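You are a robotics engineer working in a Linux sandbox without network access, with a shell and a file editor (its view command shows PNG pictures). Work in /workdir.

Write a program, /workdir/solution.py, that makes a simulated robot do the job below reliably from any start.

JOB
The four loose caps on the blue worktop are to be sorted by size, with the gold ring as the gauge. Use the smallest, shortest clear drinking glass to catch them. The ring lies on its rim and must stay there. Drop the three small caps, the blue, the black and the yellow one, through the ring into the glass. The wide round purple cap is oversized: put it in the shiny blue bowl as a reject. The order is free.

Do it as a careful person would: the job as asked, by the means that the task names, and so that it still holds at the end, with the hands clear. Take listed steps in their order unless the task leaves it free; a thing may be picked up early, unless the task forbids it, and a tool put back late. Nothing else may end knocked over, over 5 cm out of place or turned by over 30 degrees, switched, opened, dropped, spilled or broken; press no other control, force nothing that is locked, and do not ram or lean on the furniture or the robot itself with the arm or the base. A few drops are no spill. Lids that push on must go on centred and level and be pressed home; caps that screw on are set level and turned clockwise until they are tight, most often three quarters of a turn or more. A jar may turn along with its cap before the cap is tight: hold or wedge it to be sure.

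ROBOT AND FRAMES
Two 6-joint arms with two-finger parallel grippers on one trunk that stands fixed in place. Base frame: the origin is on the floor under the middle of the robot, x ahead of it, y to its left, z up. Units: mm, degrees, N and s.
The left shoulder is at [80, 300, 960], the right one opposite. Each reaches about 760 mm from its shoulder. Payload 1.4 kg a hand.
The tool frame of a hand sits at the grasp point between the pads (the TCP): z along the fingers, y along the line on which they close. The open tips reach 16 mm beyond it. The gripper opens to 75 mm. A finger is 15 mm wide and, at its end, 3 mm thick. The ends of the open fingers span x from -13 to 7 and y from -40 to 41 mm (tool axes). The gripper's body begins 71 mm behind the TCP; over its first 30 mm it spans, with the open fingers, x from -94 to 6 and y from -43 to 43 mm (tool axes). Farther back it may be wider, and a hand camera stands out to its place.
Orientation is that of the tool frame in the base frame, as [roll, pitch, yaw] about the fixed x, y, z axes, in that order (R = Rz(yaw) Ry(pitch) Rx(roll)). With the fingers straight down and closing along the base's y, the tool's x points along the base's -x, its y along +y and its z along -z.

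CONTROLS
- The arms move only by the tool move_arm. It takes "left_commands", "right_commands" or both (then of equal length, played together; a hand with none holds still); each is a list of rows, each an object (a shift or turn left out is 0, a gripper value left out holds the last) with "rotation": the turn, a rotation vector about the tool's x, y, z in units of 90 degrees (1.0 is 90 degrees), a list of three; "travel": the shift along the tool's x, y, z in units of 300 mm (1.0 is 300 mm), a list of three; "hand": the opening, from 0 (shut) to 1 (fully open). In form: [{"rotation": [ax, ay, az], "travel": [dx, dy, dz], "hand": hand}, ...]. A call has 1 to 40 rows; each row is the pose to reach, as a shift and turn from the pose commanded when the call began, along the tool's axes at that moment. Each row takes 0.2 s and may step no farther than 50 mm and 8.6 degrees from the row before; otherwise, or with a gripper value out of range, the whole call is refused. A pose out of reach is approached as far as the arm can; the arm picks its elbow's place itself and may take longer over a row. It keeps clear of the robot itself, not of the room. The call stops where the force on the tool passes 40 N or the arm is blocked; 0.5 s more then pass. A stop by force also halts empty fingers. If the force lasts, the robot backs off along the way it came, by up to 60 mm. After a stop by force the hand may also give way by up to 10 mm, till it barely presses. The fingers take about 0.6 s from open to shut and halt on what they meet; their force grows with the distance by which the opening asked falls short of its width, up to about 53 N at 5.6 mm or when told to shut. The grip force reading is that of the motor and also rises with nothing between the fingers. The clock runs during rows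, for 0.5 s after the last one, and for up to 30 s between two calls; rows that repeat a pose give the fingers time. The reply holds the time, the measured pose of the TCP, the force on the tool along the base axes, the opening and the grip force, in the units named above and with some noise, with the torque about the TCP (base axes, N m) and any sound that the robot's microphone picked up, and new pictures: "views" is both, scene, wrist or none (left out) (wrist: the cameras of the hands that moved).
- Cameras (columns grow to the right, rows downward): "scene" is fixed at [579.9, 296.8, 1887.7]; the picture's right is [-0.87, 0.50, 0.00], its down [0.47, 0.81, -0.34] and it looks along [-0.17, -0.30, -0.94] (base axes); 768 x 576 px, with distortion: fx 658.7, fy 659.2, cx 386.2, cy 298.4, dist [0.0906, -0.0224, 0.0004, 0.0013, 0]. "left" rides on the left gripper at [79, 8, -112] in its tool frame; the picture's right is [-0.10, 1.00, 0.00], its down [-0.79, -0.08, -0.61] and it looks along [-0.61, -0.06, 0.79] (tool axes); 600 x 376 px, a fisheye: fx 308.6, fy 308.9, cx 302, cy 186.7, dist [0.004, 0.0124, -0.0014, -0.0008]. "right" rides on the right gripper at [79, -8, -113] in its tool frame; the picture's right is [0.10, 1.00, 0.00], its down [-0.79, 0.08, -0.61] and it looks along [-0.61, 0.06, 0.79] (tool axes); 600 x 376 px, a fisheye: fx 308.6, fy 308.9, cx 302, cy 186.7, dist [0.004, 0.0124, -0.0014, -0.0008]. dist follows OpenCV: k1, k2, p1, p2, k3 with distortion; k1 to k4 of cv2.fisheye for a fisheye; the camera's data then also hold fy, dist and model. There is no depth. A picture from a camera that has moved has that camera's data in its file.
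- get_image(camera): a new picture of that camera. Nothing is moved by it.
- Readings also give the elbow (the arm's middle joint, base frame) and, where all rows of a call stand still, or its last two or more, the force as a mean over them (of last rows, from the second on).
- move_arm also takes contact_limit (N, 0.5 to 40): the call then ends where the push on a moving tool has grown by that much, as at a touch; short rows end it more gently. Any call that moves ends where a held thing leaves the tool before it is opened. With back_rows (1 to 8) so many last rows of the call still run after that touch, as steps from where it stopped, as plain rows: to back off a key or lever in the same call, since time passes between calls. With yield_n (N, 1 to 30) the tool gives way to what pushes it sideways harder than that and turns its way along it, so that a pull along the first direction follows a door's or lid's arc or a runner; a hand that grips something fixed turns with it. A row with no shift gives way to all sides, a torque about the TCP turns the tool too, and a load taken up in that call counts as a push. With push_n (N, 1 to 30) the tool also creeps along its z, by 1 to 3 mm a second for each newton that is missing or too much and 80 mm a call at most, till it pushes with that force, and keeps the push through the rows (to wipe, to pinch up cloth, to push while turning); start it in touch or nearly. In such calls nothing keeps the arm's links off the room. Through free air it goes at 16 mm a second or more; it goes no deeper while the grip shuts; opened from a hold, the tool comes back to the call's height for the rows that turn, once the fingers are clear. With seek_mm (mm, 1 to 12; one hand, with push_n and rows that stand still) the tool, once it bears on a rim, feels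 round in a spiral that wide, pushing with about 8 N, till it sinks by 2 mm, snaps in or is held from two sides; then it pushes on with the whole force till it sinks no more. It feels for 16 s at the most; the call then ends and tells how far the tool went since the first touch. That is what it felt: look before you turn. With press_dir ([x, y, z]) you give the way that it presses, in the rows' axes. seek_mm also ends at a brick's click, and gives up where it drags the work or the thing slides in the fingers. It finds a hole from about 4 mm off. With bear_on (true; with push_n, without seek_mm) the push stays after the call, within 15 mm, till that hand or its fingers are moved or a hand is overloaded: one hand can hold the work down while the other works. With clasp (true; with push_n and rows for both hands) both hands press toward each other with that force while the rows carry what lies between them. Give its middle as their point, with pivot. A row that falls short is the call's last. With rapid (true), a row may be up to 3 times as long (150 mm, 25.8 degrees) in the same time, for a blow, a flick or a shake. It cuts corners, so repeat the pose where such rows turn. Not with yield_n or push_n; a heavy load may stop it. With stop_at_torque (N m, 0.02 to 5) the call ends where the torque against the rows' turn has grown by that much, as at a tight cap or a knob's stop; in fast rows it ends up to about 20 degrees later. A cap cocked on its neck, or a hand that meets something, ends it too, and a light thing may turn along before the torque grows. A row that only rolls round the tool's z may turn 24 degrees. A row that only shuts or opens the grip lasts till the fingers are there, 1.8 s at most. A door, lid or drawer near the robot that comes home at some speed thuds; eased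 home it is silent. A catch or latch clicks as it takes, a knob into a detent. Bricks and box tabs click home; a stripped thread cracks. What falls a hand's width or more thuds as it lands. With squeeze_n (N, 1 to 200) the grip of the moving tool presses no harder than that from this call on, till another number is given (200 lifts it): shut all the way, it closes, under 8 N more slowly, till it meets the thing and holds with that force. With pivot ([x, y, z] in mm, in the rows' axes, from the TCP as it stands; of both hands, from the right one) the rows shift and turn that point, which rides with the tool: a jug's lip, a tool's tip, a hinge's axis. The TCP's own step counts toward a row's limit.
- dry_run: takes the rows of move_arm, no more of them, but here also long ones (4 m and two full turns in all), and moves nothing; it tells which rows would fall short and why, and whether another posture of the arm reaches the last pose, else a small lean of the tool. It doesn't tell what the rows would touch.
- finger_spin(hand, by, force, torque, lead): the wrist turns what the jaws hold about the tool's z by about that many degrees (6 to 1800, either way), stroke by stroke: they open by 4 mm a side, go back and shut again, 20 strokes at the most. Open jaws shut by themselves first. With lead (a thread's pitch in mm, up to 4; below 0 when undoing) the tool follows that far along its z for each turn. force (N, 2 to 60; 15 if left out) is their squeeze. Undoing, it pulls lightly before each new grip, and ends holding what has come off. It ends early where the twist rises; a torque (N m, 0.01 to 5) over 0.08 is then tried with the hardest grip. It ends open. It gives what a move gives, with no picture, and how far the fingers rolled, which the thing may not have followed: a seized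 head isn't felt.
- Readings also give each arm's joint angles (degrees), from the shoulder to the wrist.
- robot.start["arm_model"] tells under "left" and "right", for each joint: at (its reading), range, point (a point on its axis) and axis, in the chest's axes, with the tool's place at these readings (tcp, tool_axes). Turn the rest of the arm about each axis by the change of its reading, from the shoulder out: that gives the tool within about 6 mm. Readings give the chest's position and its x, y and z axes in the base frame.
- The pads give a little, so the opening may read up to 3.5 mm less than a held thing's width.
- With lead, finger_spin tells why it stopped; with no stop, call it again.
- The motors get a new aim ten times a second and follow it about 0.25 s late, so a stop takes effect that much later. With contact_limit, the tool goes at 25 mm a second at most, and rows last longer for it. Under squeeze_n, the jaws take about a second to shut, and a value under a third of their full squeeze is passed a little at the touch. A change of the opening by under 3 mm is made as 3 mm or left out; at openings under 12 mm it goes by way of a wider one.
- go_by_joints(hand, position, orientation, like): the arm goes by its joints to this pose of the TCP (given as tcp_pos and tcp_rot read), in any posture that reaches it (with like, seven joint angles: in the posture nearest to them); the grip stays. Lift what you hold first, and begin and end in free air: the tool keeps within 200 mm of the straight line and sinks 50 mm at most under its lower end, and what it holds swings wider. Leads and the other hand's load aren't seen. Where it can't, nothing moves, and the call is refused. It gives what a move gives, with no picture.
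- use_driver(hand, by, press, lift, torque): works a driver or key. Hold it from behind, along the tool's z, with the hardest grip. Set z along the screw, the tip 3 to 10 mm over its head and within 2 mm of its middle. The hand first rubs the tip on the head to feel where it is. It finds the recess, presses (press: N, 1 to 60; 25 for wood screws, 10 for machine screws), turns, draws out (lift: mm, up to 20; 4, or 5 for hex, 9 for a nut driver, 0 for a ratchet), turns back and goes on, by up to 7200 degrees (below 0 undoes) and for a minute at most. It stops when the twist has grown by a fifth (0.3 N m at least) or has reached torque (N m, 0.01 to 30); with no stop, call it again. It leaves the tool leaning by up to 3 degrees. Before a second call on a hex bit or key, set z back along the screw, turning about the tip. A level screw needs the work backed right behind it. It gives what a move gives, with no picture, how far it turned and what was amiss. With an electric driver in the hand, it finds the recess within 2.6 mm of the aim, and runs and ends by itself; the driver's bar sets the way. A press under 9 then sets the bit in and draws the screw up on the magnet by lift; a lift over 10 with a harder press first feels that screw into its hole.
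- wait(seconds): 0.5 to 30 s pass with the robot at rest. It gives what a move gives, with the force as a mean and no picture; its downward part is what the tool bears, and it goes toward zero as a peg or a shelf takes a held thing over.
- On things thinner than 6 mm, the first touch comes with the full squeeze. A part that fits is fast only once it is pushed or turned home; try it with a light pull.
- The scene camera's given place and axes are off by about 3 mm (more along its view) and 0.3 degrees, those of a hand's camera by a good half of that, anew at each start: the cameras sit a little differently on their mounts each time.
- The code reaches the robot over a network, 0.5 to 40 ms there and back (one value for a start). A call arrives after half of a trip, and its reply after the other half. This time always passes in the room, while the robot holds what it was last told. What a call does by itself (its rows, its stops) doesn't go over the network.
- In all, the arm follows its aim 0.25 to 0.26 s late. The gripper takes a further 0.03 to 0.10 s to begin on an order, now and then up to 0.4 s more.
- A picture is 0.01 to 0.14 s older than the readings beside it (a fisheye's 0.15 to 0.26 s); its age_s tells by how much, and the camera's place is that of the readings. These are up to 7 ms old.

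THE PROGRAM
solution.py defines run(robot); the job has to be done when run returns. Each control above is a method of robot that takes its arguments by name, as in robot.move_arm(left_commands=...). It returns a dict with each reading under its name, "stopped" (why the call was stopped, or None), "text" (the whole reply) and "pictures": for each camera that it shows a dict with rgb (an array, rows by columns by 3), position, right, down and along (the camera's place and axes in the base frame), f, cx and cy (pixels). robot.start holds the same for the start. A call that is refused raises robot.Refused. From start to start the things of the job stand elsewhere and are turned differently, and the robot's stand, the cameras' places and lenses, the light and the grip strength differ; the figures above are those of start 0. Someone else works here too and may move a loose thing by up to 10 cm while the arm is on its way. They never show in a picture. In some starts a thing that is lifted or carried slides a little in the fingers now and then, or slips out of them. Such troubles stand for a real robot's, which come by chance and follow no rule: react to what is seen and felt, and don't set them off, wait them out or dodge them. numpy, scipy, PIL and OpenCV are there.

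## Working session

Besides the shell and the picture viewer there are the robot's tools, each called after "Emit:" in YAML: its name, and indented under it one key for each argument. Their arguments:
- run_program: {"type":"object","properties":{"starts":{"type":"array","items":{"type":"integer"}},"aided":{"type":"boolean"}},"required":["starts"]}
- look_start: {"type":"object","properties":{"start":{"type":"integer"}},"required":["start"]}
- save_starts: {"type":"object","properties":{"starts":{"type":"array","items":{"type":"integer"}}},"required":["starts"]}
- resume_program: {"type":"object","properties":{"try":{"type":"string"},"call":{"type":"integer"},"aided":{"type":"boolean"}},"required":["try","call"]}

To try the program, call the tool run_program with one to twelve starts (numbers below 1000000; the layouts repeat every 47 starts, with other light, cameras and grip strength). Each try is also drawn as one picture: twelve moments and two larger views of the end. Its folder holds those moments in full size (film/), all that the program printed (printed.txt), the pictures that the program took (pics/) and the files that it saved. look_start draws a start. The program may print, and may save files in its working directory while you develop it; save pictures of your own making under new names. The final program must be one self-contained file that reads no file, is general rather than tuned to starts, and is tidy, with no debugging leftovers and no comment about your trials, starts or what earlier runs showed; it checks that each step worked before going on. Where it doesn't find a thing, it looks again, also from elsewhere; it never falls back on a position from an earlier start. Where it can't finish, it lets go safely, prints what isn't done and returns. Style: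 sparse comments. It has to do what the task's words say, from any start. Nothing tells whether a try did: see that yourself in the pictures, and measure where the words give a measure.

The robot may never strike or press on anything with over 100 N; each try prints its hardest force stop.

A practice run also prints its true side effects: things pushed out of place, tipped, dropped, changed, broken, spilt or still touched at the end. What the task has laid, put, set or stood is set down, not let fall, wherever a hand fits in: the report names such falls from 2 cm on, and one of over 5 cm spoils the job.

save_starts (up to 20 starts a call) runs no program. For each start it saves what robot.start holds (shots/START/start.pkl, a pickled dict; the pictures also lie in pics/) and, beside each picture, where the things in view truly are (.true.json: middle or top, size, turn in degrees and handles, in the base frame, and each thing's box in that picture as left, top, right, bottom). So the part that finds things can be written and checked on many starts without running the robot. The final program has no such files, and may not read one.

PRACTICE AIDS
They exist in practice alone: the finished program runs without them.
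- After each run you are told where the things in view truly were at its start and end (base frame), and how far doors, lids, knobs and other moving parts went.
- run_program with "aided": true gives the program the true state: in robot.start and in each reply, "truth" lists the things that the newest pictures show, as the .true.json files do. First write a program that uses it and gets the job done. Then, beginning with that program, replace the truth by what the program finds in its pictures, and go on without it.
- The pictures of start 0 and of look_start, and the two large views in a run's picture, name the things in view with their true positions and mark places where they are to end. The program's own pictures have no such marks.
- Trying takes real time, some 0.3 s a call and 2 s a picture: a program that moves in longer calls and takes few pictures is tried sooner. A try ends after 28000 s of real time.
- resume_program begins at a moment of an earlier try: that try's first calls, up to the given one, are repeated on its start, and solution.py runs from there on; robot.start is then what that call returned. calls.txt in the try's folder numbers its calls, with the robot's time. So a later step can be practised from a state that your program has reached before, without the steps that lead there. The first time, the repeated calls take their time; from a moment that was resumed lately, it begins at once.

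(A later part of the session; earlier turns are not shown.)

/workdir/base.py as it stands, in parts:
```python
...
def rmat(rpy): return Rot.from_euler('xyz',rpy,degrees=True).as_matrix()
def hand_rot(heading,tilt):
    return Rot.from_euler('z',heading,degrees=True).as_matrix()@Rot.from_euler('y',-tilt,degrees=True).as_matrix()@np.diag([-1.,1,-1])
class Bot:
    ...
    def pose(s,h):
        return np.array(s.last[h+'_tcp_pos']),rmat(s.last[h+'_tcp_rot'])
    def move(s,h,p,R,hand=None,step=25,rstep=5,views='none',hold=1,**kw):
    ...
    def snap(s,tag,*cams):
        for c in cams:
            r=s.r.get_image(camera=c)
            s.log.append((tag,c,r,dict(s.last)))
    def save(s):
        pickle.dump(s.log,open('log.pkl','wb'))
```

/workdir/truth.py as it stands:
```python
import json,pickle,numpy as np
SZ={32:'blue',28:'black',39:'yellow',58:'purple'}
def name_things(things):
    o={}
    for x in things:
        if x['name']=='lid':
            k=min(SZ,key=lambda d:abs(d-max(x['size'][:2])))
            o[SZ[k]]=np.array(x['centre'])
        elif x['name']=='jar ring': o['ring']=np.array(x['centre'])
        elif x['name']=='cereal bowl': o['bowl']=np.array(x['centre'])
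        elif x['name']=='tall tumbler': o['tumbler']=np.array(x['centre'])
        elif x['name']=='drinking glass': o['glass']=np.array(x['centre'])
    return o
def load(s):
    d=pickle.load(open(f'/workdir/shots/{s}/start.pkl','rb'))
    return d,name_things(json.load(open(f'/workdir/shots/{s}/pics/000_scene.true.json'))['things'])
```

View /workdir/v/a.png

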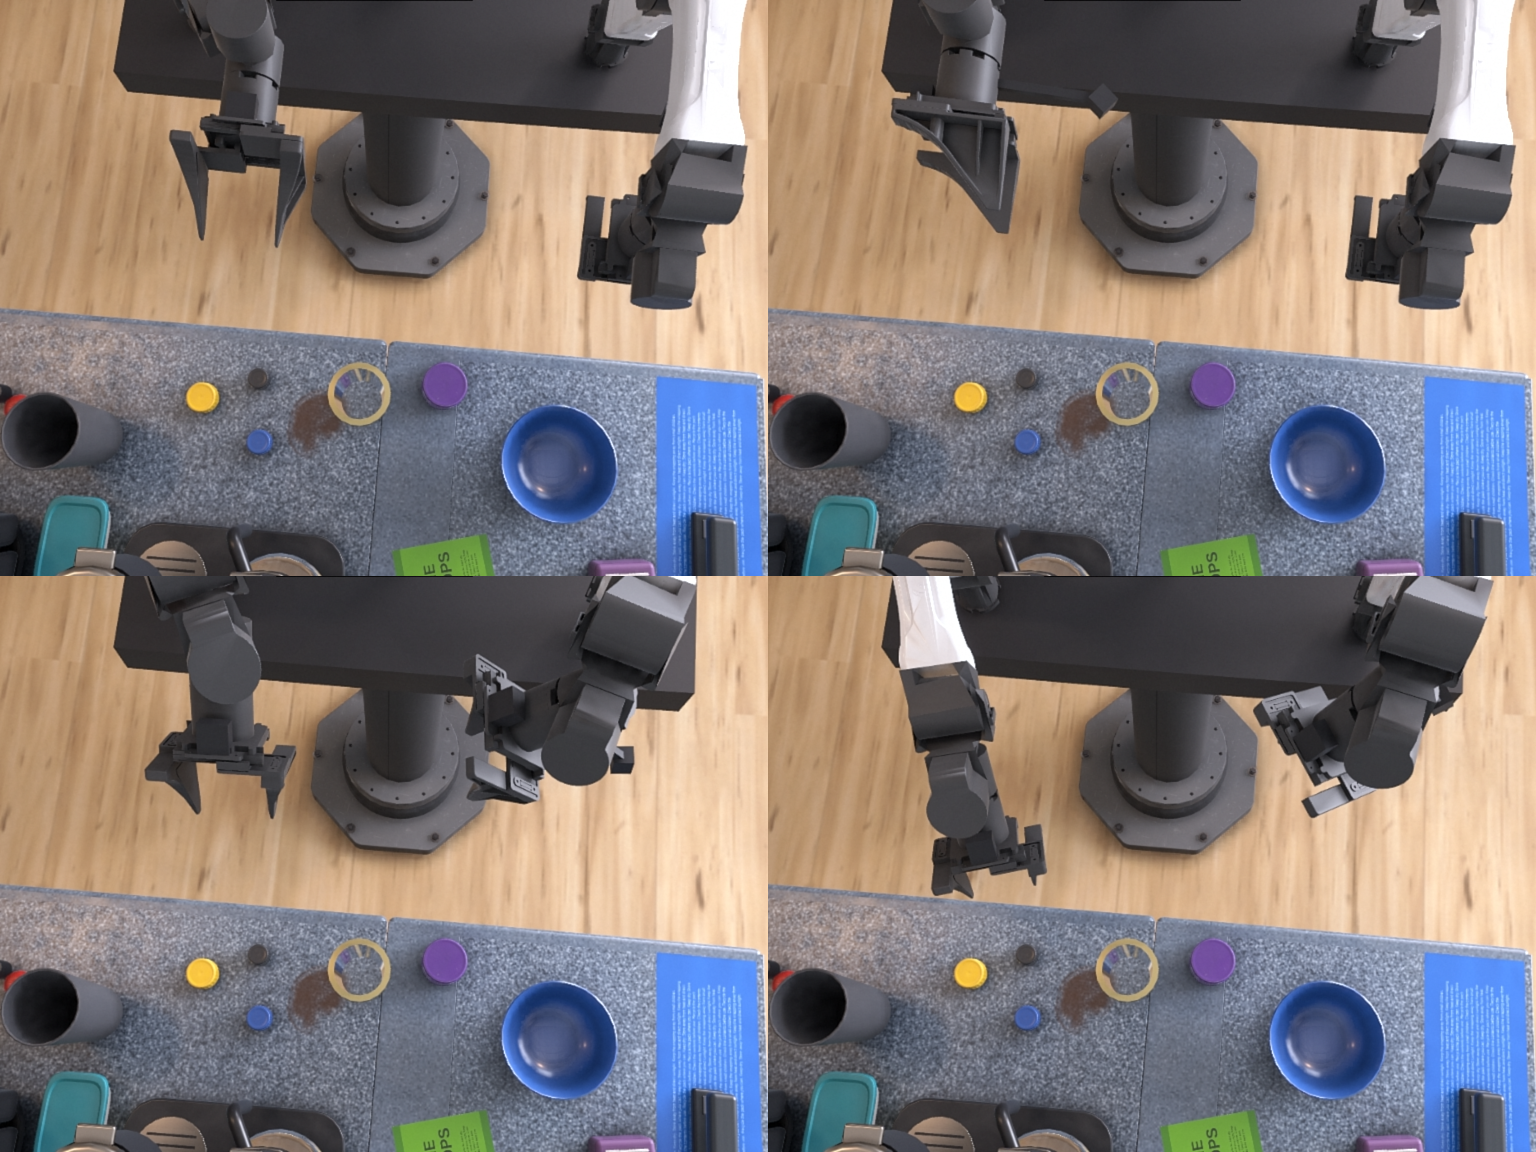

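View /workdir/v/b.png

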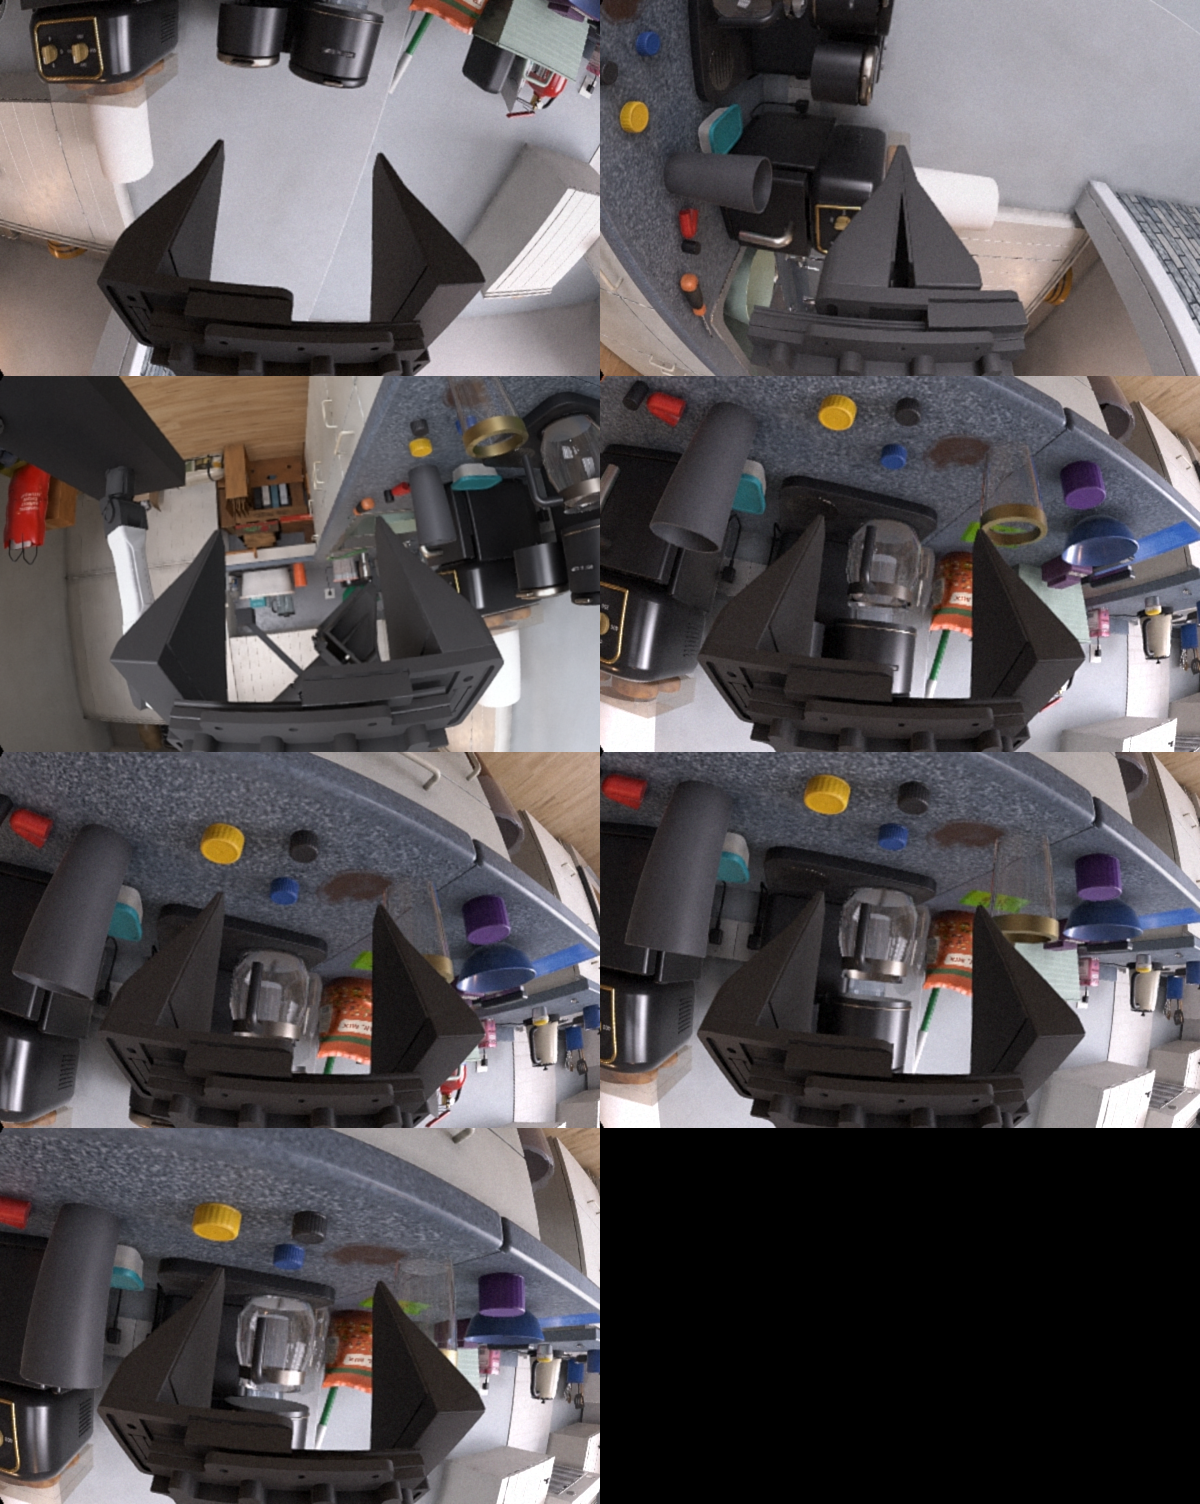

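```bash
cd /workdir; cat > cam.py <<'E'
import numpy as np, cv2
from scipy.spatial.transform import Rotation as Rot
class Camera:
    def __init__(self, pic):
        self.rgb = pic['rgb']
        self.pos = np.array(pic['position'], float)
        u, _, vt = np.linalg.svd(np.column_stack([pic['right'], pic['down'], pic['along']]))
        self.axes = u @ vt
        self.f = np.array([pic['f'], pic.get('fy', pic['f'])])
        self.c = np.array([pic['cx'], pic['cy']])
        self.dist = np.array(pic.get('dist', np.zeros(5)), float)
        self.fisheye = pic.get('model') == 'fisheye'
    def project(self, pts):
        q = (np.asarray(pts, float) - self.pos) @ self.axes
        k = self.dist
        if self.fisheye:
            r = np.maximum(np.hypot(q[..., 0], q[..., 1]), 1e-9)
            t = np.arctan2(r, q[..., 2]); t2 = t*t
            s = t*(1+t2*(k[0]+t2*(k[1]+t2*(k[2]+t2*k[3]))))/r
            return q[..., :2]*s[..., None]*self.f+self.c
        x, y = q[..., 0]/q[..., 2], q[..., 1]/q[..., 2]
        r2 = x*x+y*y
        s = 1+r2*(k[0]+r2*(k[1]+r2*k[4]))
        return np.stack([x*s+2*k[2]*x*y+k[3]*(r2+2*x*x), y*s+k[2]*(r2+2*y*y)+2*k[3]*x*y], -1)*self.f+self.c
def circle(c,r,n=60):
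    a=np.linspace(0,2*np.pi,n,endpoint=False)
    return np.array(c)+r*np.stack([np.cos(a),np.sin(a),0*a],1)
E
python3 - <<'E'
import pickle,cv2,numpy as np
from cam import *
from truth import *
from base import rmat
L=pickle.load(open('runs/005_start2/log.pkl','rb'))
d,o=load(2)
G={'blue':(16,914,932),'black':(14,914,932),'yellow':(19.5,914,932),'purple':(29,914,954),'ring':(37,1004,1020),'bowl':(69,970,970)}
out=[]
for t,c,r,l in L:
    if t[0]=='e' and t in('e30_1050','e45_1000'):
        cam=Camera(r['pictures'][c]); im=cv2.resize(cam.rgb[:,:,::-1],None,fx=2.5,fy=2.5,interpolation=cv2.INTER_CUBIC)
        for k,(rad,z0,z1) in G.items():
            for z in(z0,z1):
                cv2.polylines(im,[((cam.project(circle([*o[k][:2],z],rad))+.5)*2.5).astype(np.int32)],True,(0,255,0),1)
        out.append(im[:560])
cv2.imwrite('v/a.png',np.vstack(out))
out=[]
for t,c,r,l in L:
    if t in 'abc' and c=='scene' or (t,c)==('a','scene'):
        cam=Camera(r['pictures'][c]); S=4; im=cv2.resize(cam.rgb[:,:,::-1],None,fx=S,fy=S,interpolation=cv2.INTER_CUBIC)
        im=(255*(im/255.)**.6).astype(np.uint8)
        p,R=np.array(l['right_tcp_pos']),rmat(l['right_tcp_rot'])
        for u in range(-100,101,20):
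            for z in range(-180,21,20):
                pt=[0,u,z] if t=='a' else [u,0,z]
                q=((cam.project(p+R@pt)+.5)*S).astype(int)
                cv2.circle(im,tuple(q.tolist()),3 if u or z else 6,(0,255,0) if u and z else (0,0,255),-1)
        if t!='c':out.append(im[0:1050,400:1500])
cv2.imwrite('v/b.png',np.hstack(out))
E
```

```text
(no output)
```

View /workdir/v/a.png

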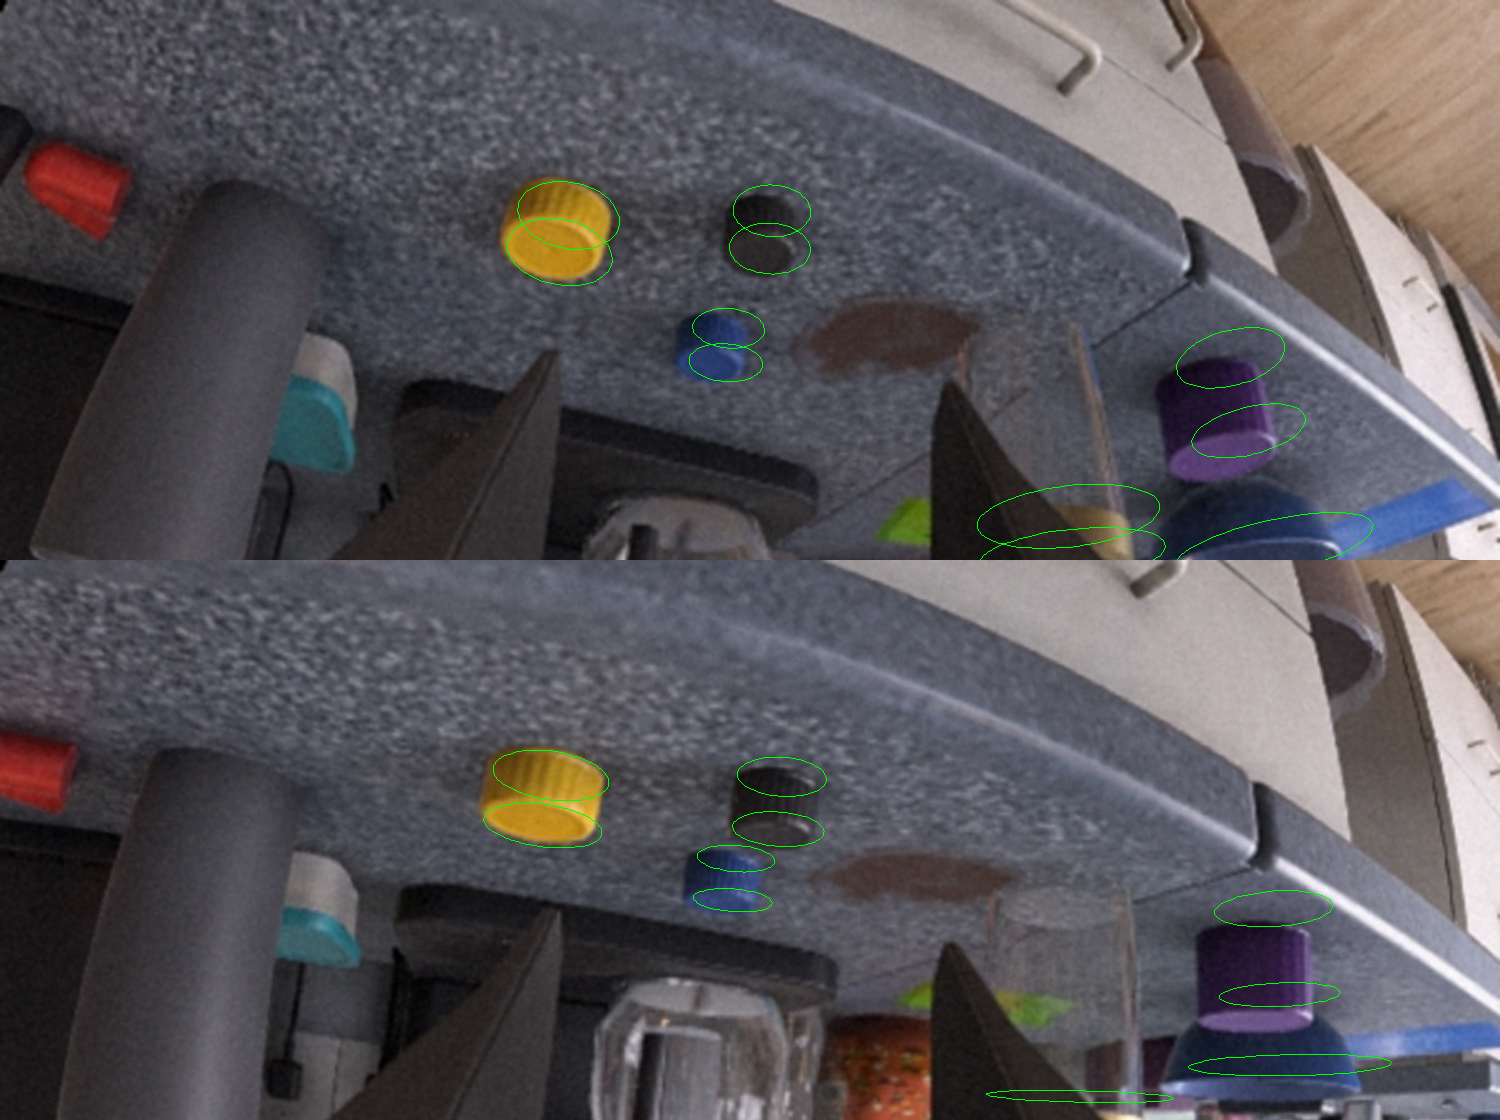

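View /workdir/v/b.png

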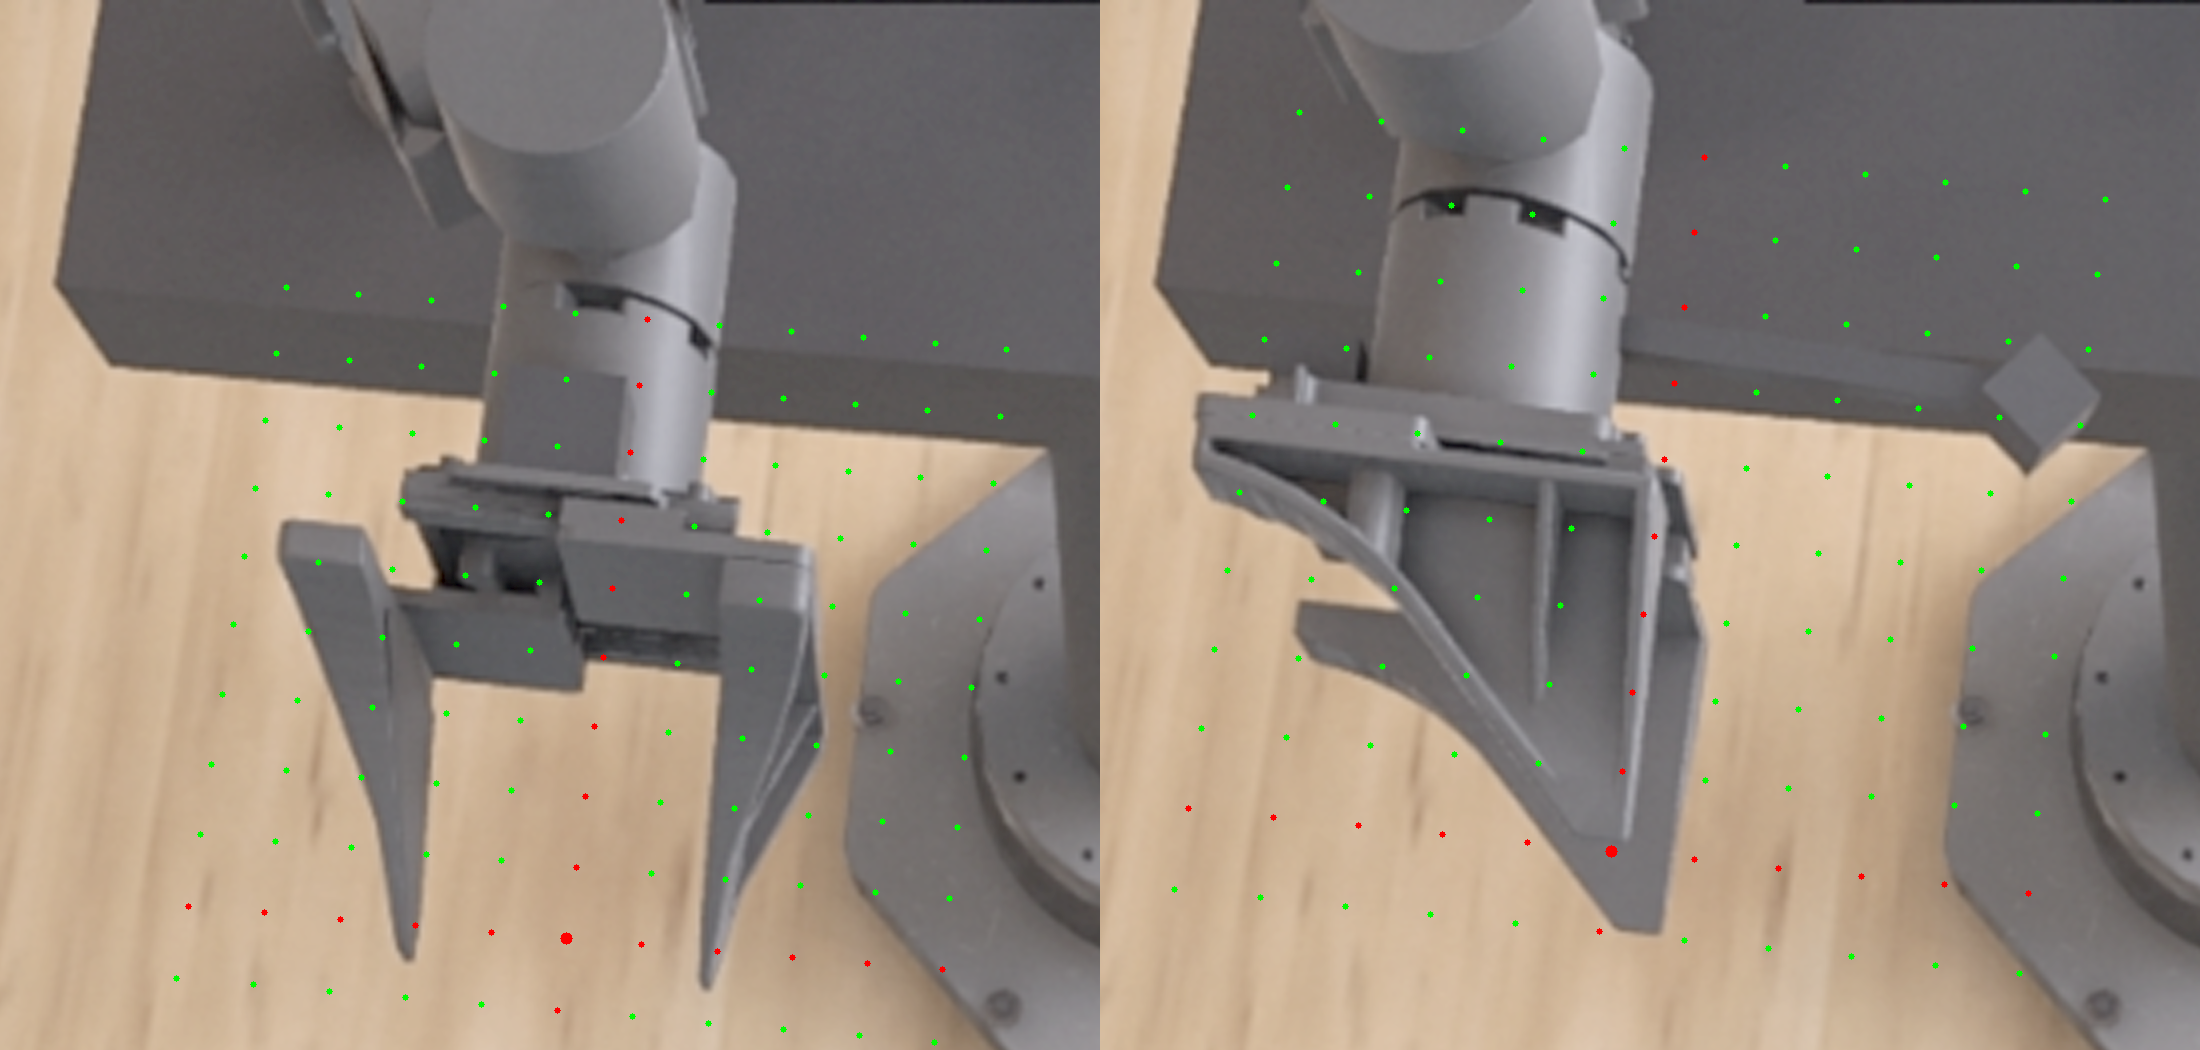

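```bash
cd /workdir; cat > tex.py <<'E'
import numpy as np, cv2, copy
from cam import *
from scipy.optimize import least_squares
TOP=914.
def speckle(cam, x0, y0, n, m):
    gx,gy=np.meshgrid(x0+np.arange(n,dtype=float),y0+np.arange(m,dtype=float),indexing='ij')
    pts=np.dstack([gx,gy,np.full_like(gx,TOP)])
    uv=cam.project(pts).astype(np.float32)
    g=np.log(cam.rgb.astype(np.float32).mean(2)+10)
    if cam.fisheye: g=cv2.GaussianBlur(g,(0,0),.6)
    im=cv2.remap(g,uv[...,0],uv[...,1],cv2.INTER_CUBIC,borderMode=cv2.BORDER_REPLICATE)
    d=cv2.GaussianBlur(im,(0,0),.8)-cv2.GaussianBlur(im,(0,0),3)
    d/=np.sqrt(cv2.GaussianBlur(d*d,(0,0),5))+.004
    h,w=g.shape
    ok=(uv[...,0]>2)&(uv[...,0]<w-3)&(uv[...,1]>2)&(uv[...,1]<h-3)
    ray=pts-cam.pos
    ok&=-ray[...,2]/np.linalg.norm(ray,axis=2)>.25
    return d*ok,ok,uv
def moved(cam,x,pivot):
    c=copy.copy(cam); R=Rot.from_rotvec(x[:3],degrees=True).as_matrix()
    c.axes=R@cam.axes; c.pos=pivot+x[3:]+R@(cam.pos-pivot)
    return c
def match(ref,cam,x0,y0,n,m,half,search):
    d,ok,uv=speckle(cam,x0,y0,n,m)
    out=[]
    for i in range(half+search,n-half-search,half):
        for j in range(half+search,m-half-search,half):
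            if not ok[i-half:i+half+1,j-half:j+half+1].all(): continue
            r=cv2.matchTemplate(ref[i-half-search:i+half+search+1,j-half-search:j+half+search+1],d[i-half:i+half+1,j-half:j+half+1],cv2.TM_CCOEFF_NORMED)
            a,b=np.unravel_index(r.argmax(),r.shape)
            if not(0<a<2*search and 0<b<2*search): continue
            da=.5*(r[a-1,b]-r[a+1,b])/(r[a-1,b]-2*r[a,b]+r[a+1,b]-1e-9)
            db=.5*(r[a,b-1]-r[a,b+1])/(r[a,b-1]-2*r[a,b]+r[a,b+1]-1e-9)
            out.append((i,j,a+da-search,b+db-search,r[a,b],*uv[i,j]))
    return np.array(out),d
E
python3 - <<'E'
import pickle,time
from tex import *
from truth import *
L=pickle.load(open('runs/005_start2/log.pkl','rb'))
sc=Camera(L[0][2]['pictures']['scene'])
x0,y0,n,m=500,-420,320,520
ref,_,_=speckle(sc,x0,y0,n,m)
out=[]
for t,c,r,l in L:
    if t[0]=='e':
        cam=Camera(r['pictures'][c]); t0=time.time()
        M,d=match(ref,cam,x0,y0,n,m,13,30)
        print(t,len(M),(M[:,4]>.5).sum(),(M[:,4]>.6).sum(),time.time()-t0)
        im=cv2.cvtColor(np.clip(128+d*50,0,255).astype(np.uint8),cv2.COLOR_GRAY2BGR)
        for i,j,a,b,s,u,v in M:
            if s>.45: cv2.line(im,(int(j),int(i)),(int(j+b),int(i+a)),(0,255,0) if s>.55 else (0,0,255),1)
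        out.append(im)
out.append(cv2.cvtColor(np.clip(128+ref*50,0,255).astype(np.uint8),cv2.COLOR_GRAY2BGR)); out.append(out[-1])
cv2.imwrite('v/a.png',np.vstack([np.hstack(out[:3]),np.hstack(out[3:])]))
E
```

```text
e30_1100 465 324 267 0.05740475654602051
e30_1050 543 385 318 0.06725168228149414
e45_1050 460 272 198 0.05618143081665039
e45_1000 528 279 171 0.05561470985412598
```

View /workdir/v/a.png

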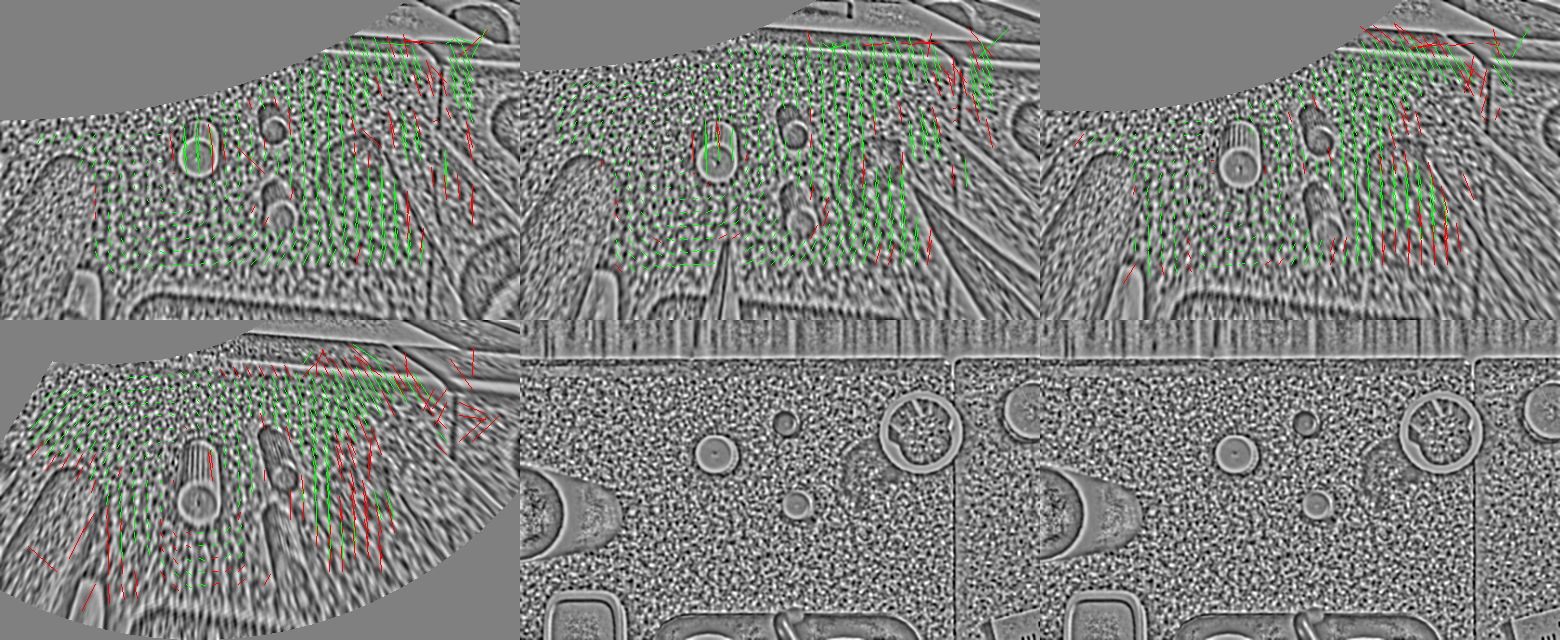

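```bash
cd /workdir; cat >> tex.py <<'E'
def locate(ref,cam,pivot,x0,y0,n,m,x=None):
    x=np.zeros(6) if x is None else x
    for search,scale in((30,3),(8,1),(4,.7)):
        M,_=match(ref,moved(cam,x,pivot),x0,y0,n,m,13,search)
        if len(M)==0: return None,0,0
        M=M[M[:,4]>.5]
        if len(M)<12: return None,0,0
        P=np.column_stack([x0+M[:,0]+M[:,2],y0+M[:,1]+M[:,3],np.full(len(M),TOP)])
        f=lambda x:(moved(cam,x,pivot).project(P)-M[:,5:7]).ravel()
        x=least_squares(f,x,loss='soft_l1',f_scale=scale).x
        x=least_squares(f,x,loss='cauchy',f_scale=scale).x
    e=np.linalg.norm(f(x).reshape(-1,2),axis=1)
    return x,int((e<1.5).sum()),np.median(e)
E
cat > kin.py <<'E'
import numpy as np
from scipy.spatial.transform import Rotation as Rot
from base import hand_rot
def ik(p,R,side):
    w=p-167*R[:,2]-44*R[:,0]-np.array([60,300*side,960])
    j1=np.arctan2(w[1],w[0]); c,s=np.cos(j1),np.sin(j1)
    A=np.array([[c,s,0],[-s,c,0],[0,0,1]])@R
    q=np.arcsin(A[1,2]); pit=np.arctan2(A[0,2],-A[2,2])
    r=np.hypot(w[0],w[1])-20-74*np.sin(pit); z=w[2]+74*np.cos(pit)
    d=np.hypot(r,z)
    if d>516.2: return None,d
    bend=np.arccos((d*d-264**2-252.3**2)/(2*264*252.3))
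    fore=np.arctan2(z,r)-np.arcsin(264*np.sin(bend)/d)
    j4=np.degrees(fore+np.pi/2-pit)-14.2
    j6=np.degrees(np.arctan2(-A[1,0],A[1,1]))
    return np.array([np.degrees(j1),90-np.degrees(fore+bend),np.degrees(bend)+13.75,j4,np.degrees(q),j6]),d
E
python3 - <<'E'
import pickle,time
from tex import *
from kin import *
from base import rmat
np.set_printoptions(precision=2,suppress=True)
L=pickle.load(open('runs/005_start2/log.pkl','rb'))
sc=Camera(L[0][2]['pictures']['scene'])
x0,y0,n,m=500,-420,320,520
ref,_,_=speckle(sc,x0,y0,n,m)
for t,c,r,l in L:
    p,R=np.array(l['right_tcp_pos']),rmat(l['right_tcp_rot'])
    print(t,ik(p,R,-1),l['right_joint angles'])
    if t[0]=='e':
        cam=Camera(r['pictures'][c]); t0=time.time()
        print('   ',locate(ref,cam,p,x0,y0,n,m),time.time()-t0, R.T@(cam.pos-p))
print('min tilt for reach')
for z in (930,960,1000,1040,1060,1100):
    row=[]
    for r in range(450,740,20):
        ok=[t for t in range(0,110) if (lambda a:a[0] is not None and a[1]<512 and a[0][3]<85)(ik(np.array([80+r,-300,z]),hand_rot(0,t),-1))]
        row.append(f'{r}:{ok[0] if ok else None}')
    print(z,*row)
E
```

```text
a (array([ 30.78, -11.35, 120.77, -20.46, -30.58,   0.28]), np.float64(307.17070887527564)) [30.7, -11.2, 0.0, 120.6, -19.9, 120.5, -0.3]
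a (array([ 30.78, -11.35, 120.77, -20.46, -30.58,   0.28]), np.float64(307.17070887527564)) [30.7, -11.2, 0.0, 120.6, -19.9, 120.5, -0.3]
b (array([ 23.21, -14.5 , 112.32,  -6.63, -23.54, -89.35]), np.float64(336.9060827141474)) [23.1, -14.4, 0.0, 112.2, -6.1, 113.4, 89.4]
c (array([ 23.04, -14.98, 110.54,  -6.  , -23.04, -90.  ]), np.float64(342.9459801274779)) [23.0, -14.8, 0.0, 110.4, -5.6, 113.0, 90.1]
c (array([ 23.04, -14.98, 110.54,  -6.  , -23.04, -90.  ]), np.float64(342.9459801274779)) [23.0, -14.8, 0.0, 110.4, -5.6, 113.0, 90.1]
d (array([ 24.44,  12.09,  61.39,  57.56, -18.25, -16.85]), np.float64(472.3526468712631)) [24.4, 12.1, 0.0, 61.4, 57.9, 108.2, 16.8]
d (array([ 24.44,  12.09,  61.39,  57.56, -18.25, -16.85]), np.float64(472.3526468712631)) [24.4, 12.1, 0.0, 61.4, 57.9, 108.2, 16.8]
e30_1100 (array([16.28, 41.31, 17.92, 86.02, -3.05, -3.29]), np.float64(515.9577812231076)) [16.3, 41.6, 0.0, 17.5, 86.6, 93.0, 3.3]
    (array([ -1.64,  -0.32,   3.2 , -10.07,  -1.69,   0.88]), 374, np.float64(0.1158635936103343)) 0.38640904426574707 [  78.28   -6.79 -112.42]
e30_1050 (array([14.31, 36.19, 43.26, 71.  ,  0.43,  0.78]), np.float64(499.2866294784877)) [14.3, 36.1, 0.0, 43.7, 71.1, 89.6, -0.8]
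    (array([-1.43, -0.31,  3.32, -9.94, -1.88,  0.5 ]), 425, np.float64(0.15111100596961252)) 0.4503211975097656 [  78.76   -6.69 -112.16]
e45_1050 (array([14.02, 16.88, 78.06, 39.72,  0.82,  0.63]), np.float64(437.1513828396746)) [14.0, 17.0, 0.0, 78.0, 40.1, 89.1, -0.7]
    (array([-2.05, -0.45,  2.9 , -9.44, -2.17, -0.34]), 343, np.float64(0.12969487038235405)) 0.39806199073791504 [  78.48   -6.94 -111.97]
e45_1000 (array([14.05, 16.16, 90.75, 27.64,  0.7 ,  0.6 ]), np.float64(404.1141089200351)) [14.1, 16.2, 0.0, 90.8, 27.9, 89.4, -0.5]
    (array([-2.12, -0.42,  2.77, -8.59, -2.5 , -0.66]), 326, np.float64(0.17742900827380464)) 0.41407084465026855 [  78.6    -6.47 -112.55]
f (array([14.05, 16.16, 90.75, 27.64,  0.7 ,  0.6 ]), np.float64(404.1141089200351)) [14.1, 16.2, 0.0, 90.8, 27.9, 89.4, -0.5]
min tilt for reach
930 450:8 470:12 490:17 510:21 530:25 550:30 570:34 590:38 610:43 630:47 650:52 670:57 690:63 710:69 730:76
960 450:11 470:16 490:20 510:24 530:29 550:33 570:37 590:41 610:46 630:50 650:55 670:60 690:65 710:71 730:78
1000 450:17 470:21 490:25 510:29 530:33 550:37 570:41 590:45 610:50 630:54 650:58 670:63 690:69 710:75 730:82
1040 450:23 470:27 490:31 510:35 530:38 550:42 570:46 590:50 610:54 630:58 650:63 670:68 690:73 710:79 730:87
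1060 450:26 470:30 490:34 510:37 530:41 550:45 570:49 590:53 610:57 630:61 650:65 670:70 690:75 710:81 730:89
1100 450:33 470:37 490:40 510:44 530:47 550:51 570:54 590:58 610:62 630:66 650:70 670:75 690:81 710:87 730:96
```

```bash
cd /workdir; python3 - <<'E'
import cv2,numpy as np
from cam import *
from truth import *
rows={k:[] for k in('black','blue','ring')}
for s in range(60):
    d,o=load(s); cam=Camera(d['pictures']['scene'])
    for k in rows:
        u,v=cam.project(o[k])
        h=24 if k!='ring' else 42
        c=cv2.getRectSubPix(cam.rgb[:,:,::-1].copy(),(2*h,2*h),(float(u),float(v)))
        c=cv2.resize(c,(120,120),interpolation=cv2.INTER_CUBIC); cv2.putText(c,str(s),(0,12),0,.45,(0,255,255),1)
        rows[k].append(c)
g=lambda a:np.vstack([np.hstack(a[i:i+12]) for i in range(0,60,12)])
cv2.imwrite('v/a.png',np.vstack([g(rows['black']),g(rows['ring'])]))
E
```

```text
(no output)
```

View /workdir/v/a.png

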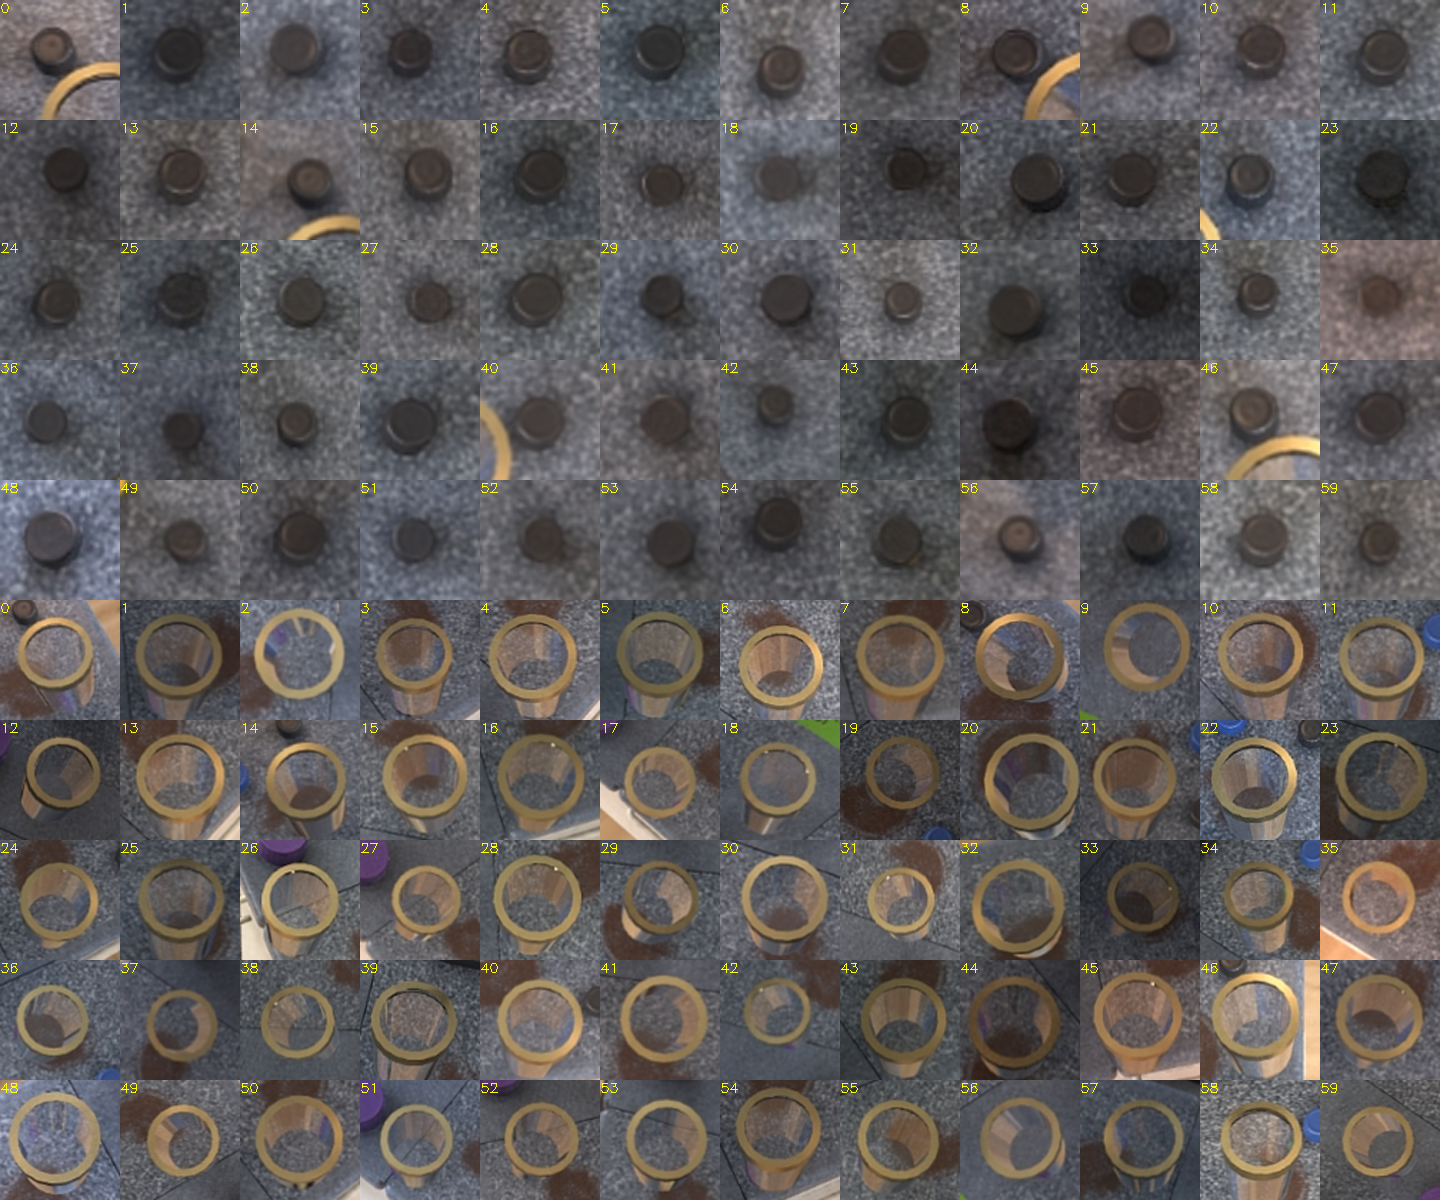

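```bash
cd /workdir; cat base.py truth.py | grep -v "^def load" | grep -v "shots/" > solution.py; cat >> solution.py <<'E'
def run(robot):
    b=Bot(robot); o=name_things(robot.start['truth']); x0=o['blue'][0]-640; y0=o['blue'][1]+140
    def settle(h,g,n=4):
        out=[]
        for i in range(n):
            b.last=robot.wait(seconds=.5); out.append(np.round(b.pose(h)[0]-g,1).tolist())
        print('    settle',out)
    for h,sg in(('right',-1),('left',1)):
        p,R=b.pose(h)
        b.move(h,[p[0]-10,p[1],1000],hand_rot(0,0))
        b.move(h,[380,p[1],1100],hand_rot(0,30))
    b.snap('scene','scene')
    h='right'
    P=[([540,-200,1060],12,35),([540,-200,1000],12,35),([540,-200,1060],12,35),([540,-240,1060],12,35),([540,-200,1060],12,35),([540,-200,1060],45,45),([540,-200,1060],-10,45),([600,-160,1090],14,55),([600,-160,1060],14,55)]
    for g,hd,t in P:
        g=np.array(g,float)
        b.move(h,g,hand_rot(hd,t)); settle(h,g)
        b.move(h,g,hand_rot(hd,t)); settle(h,g,2)
        b.snap(f'{g}{hd},{t}',h)
    g=np.array([530+x0,-290+y0,1000.])
    b.move(h,g+[-30,0,60],hand_rot(0,30),hand=.5)
    for z in(960,945,940,937,934,931,928,925,922,919):
        g[2]=z
        b.move(h,g,hand_rot(0,30),hold=3)
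        if z in (960,940,925,919): b.snap(f'touch{z}',h)
        if b.pose(h)[0][2]-z>7 and z<940: b.snap(f'touch{z}',h); break
    b.move(h,g+[-30,0,120],hand_rot(0,30))
    b.move(h,[380,-300,1100],hand_rot(0,30))
    h='left'
    for g,hd,t in [([520,150,1060],-20,35),([540,120,1020],-20,45),([600,200,1060],-10,52),([520,150,1060],-50,45)]:
        g=np.array(g,float)
        b.move(h,g,hand_rot(hd,t),hold=3)
        b.move(h,g,hand_rot(hd,t),hold=3)
        b.snap(f'{g}{hd},{t}',h)
    b.save()
E
cat > ana.py <<'E'
import pickle,time,sys
from tex import *
from base import rmat
np.set_printoptions(precision=1,suppress=True,linewidth=200)
for run in sys.argv[1:]:
    L=pickle.load(open(run+'/log.pkl','rb'))
    sc=Camera(L[0][2]['pictures']['scene'])
    x0,y0,n,m=420,-480,400,900
    ref,_,_=speckle(sc,x0,y0,n,m); print(run)
    for t,c,r,l in L[1:]:
        p,R=np.array(l[c+'_tcp_pos']),rmat(l[c+'_tcp_rot'])
        cam=Camera(r['pictures'][c])
        x,k,e=locate(ref,cam,p,x0,y0,n,m)
        if x is None: print(t,None); continue
        print(f'{c[0]} {t:32s}',x,'tool rot',R.T@x[:3],k,round(e,2),'tcp',p+x[3:])
E
```

```text
(no output)
```

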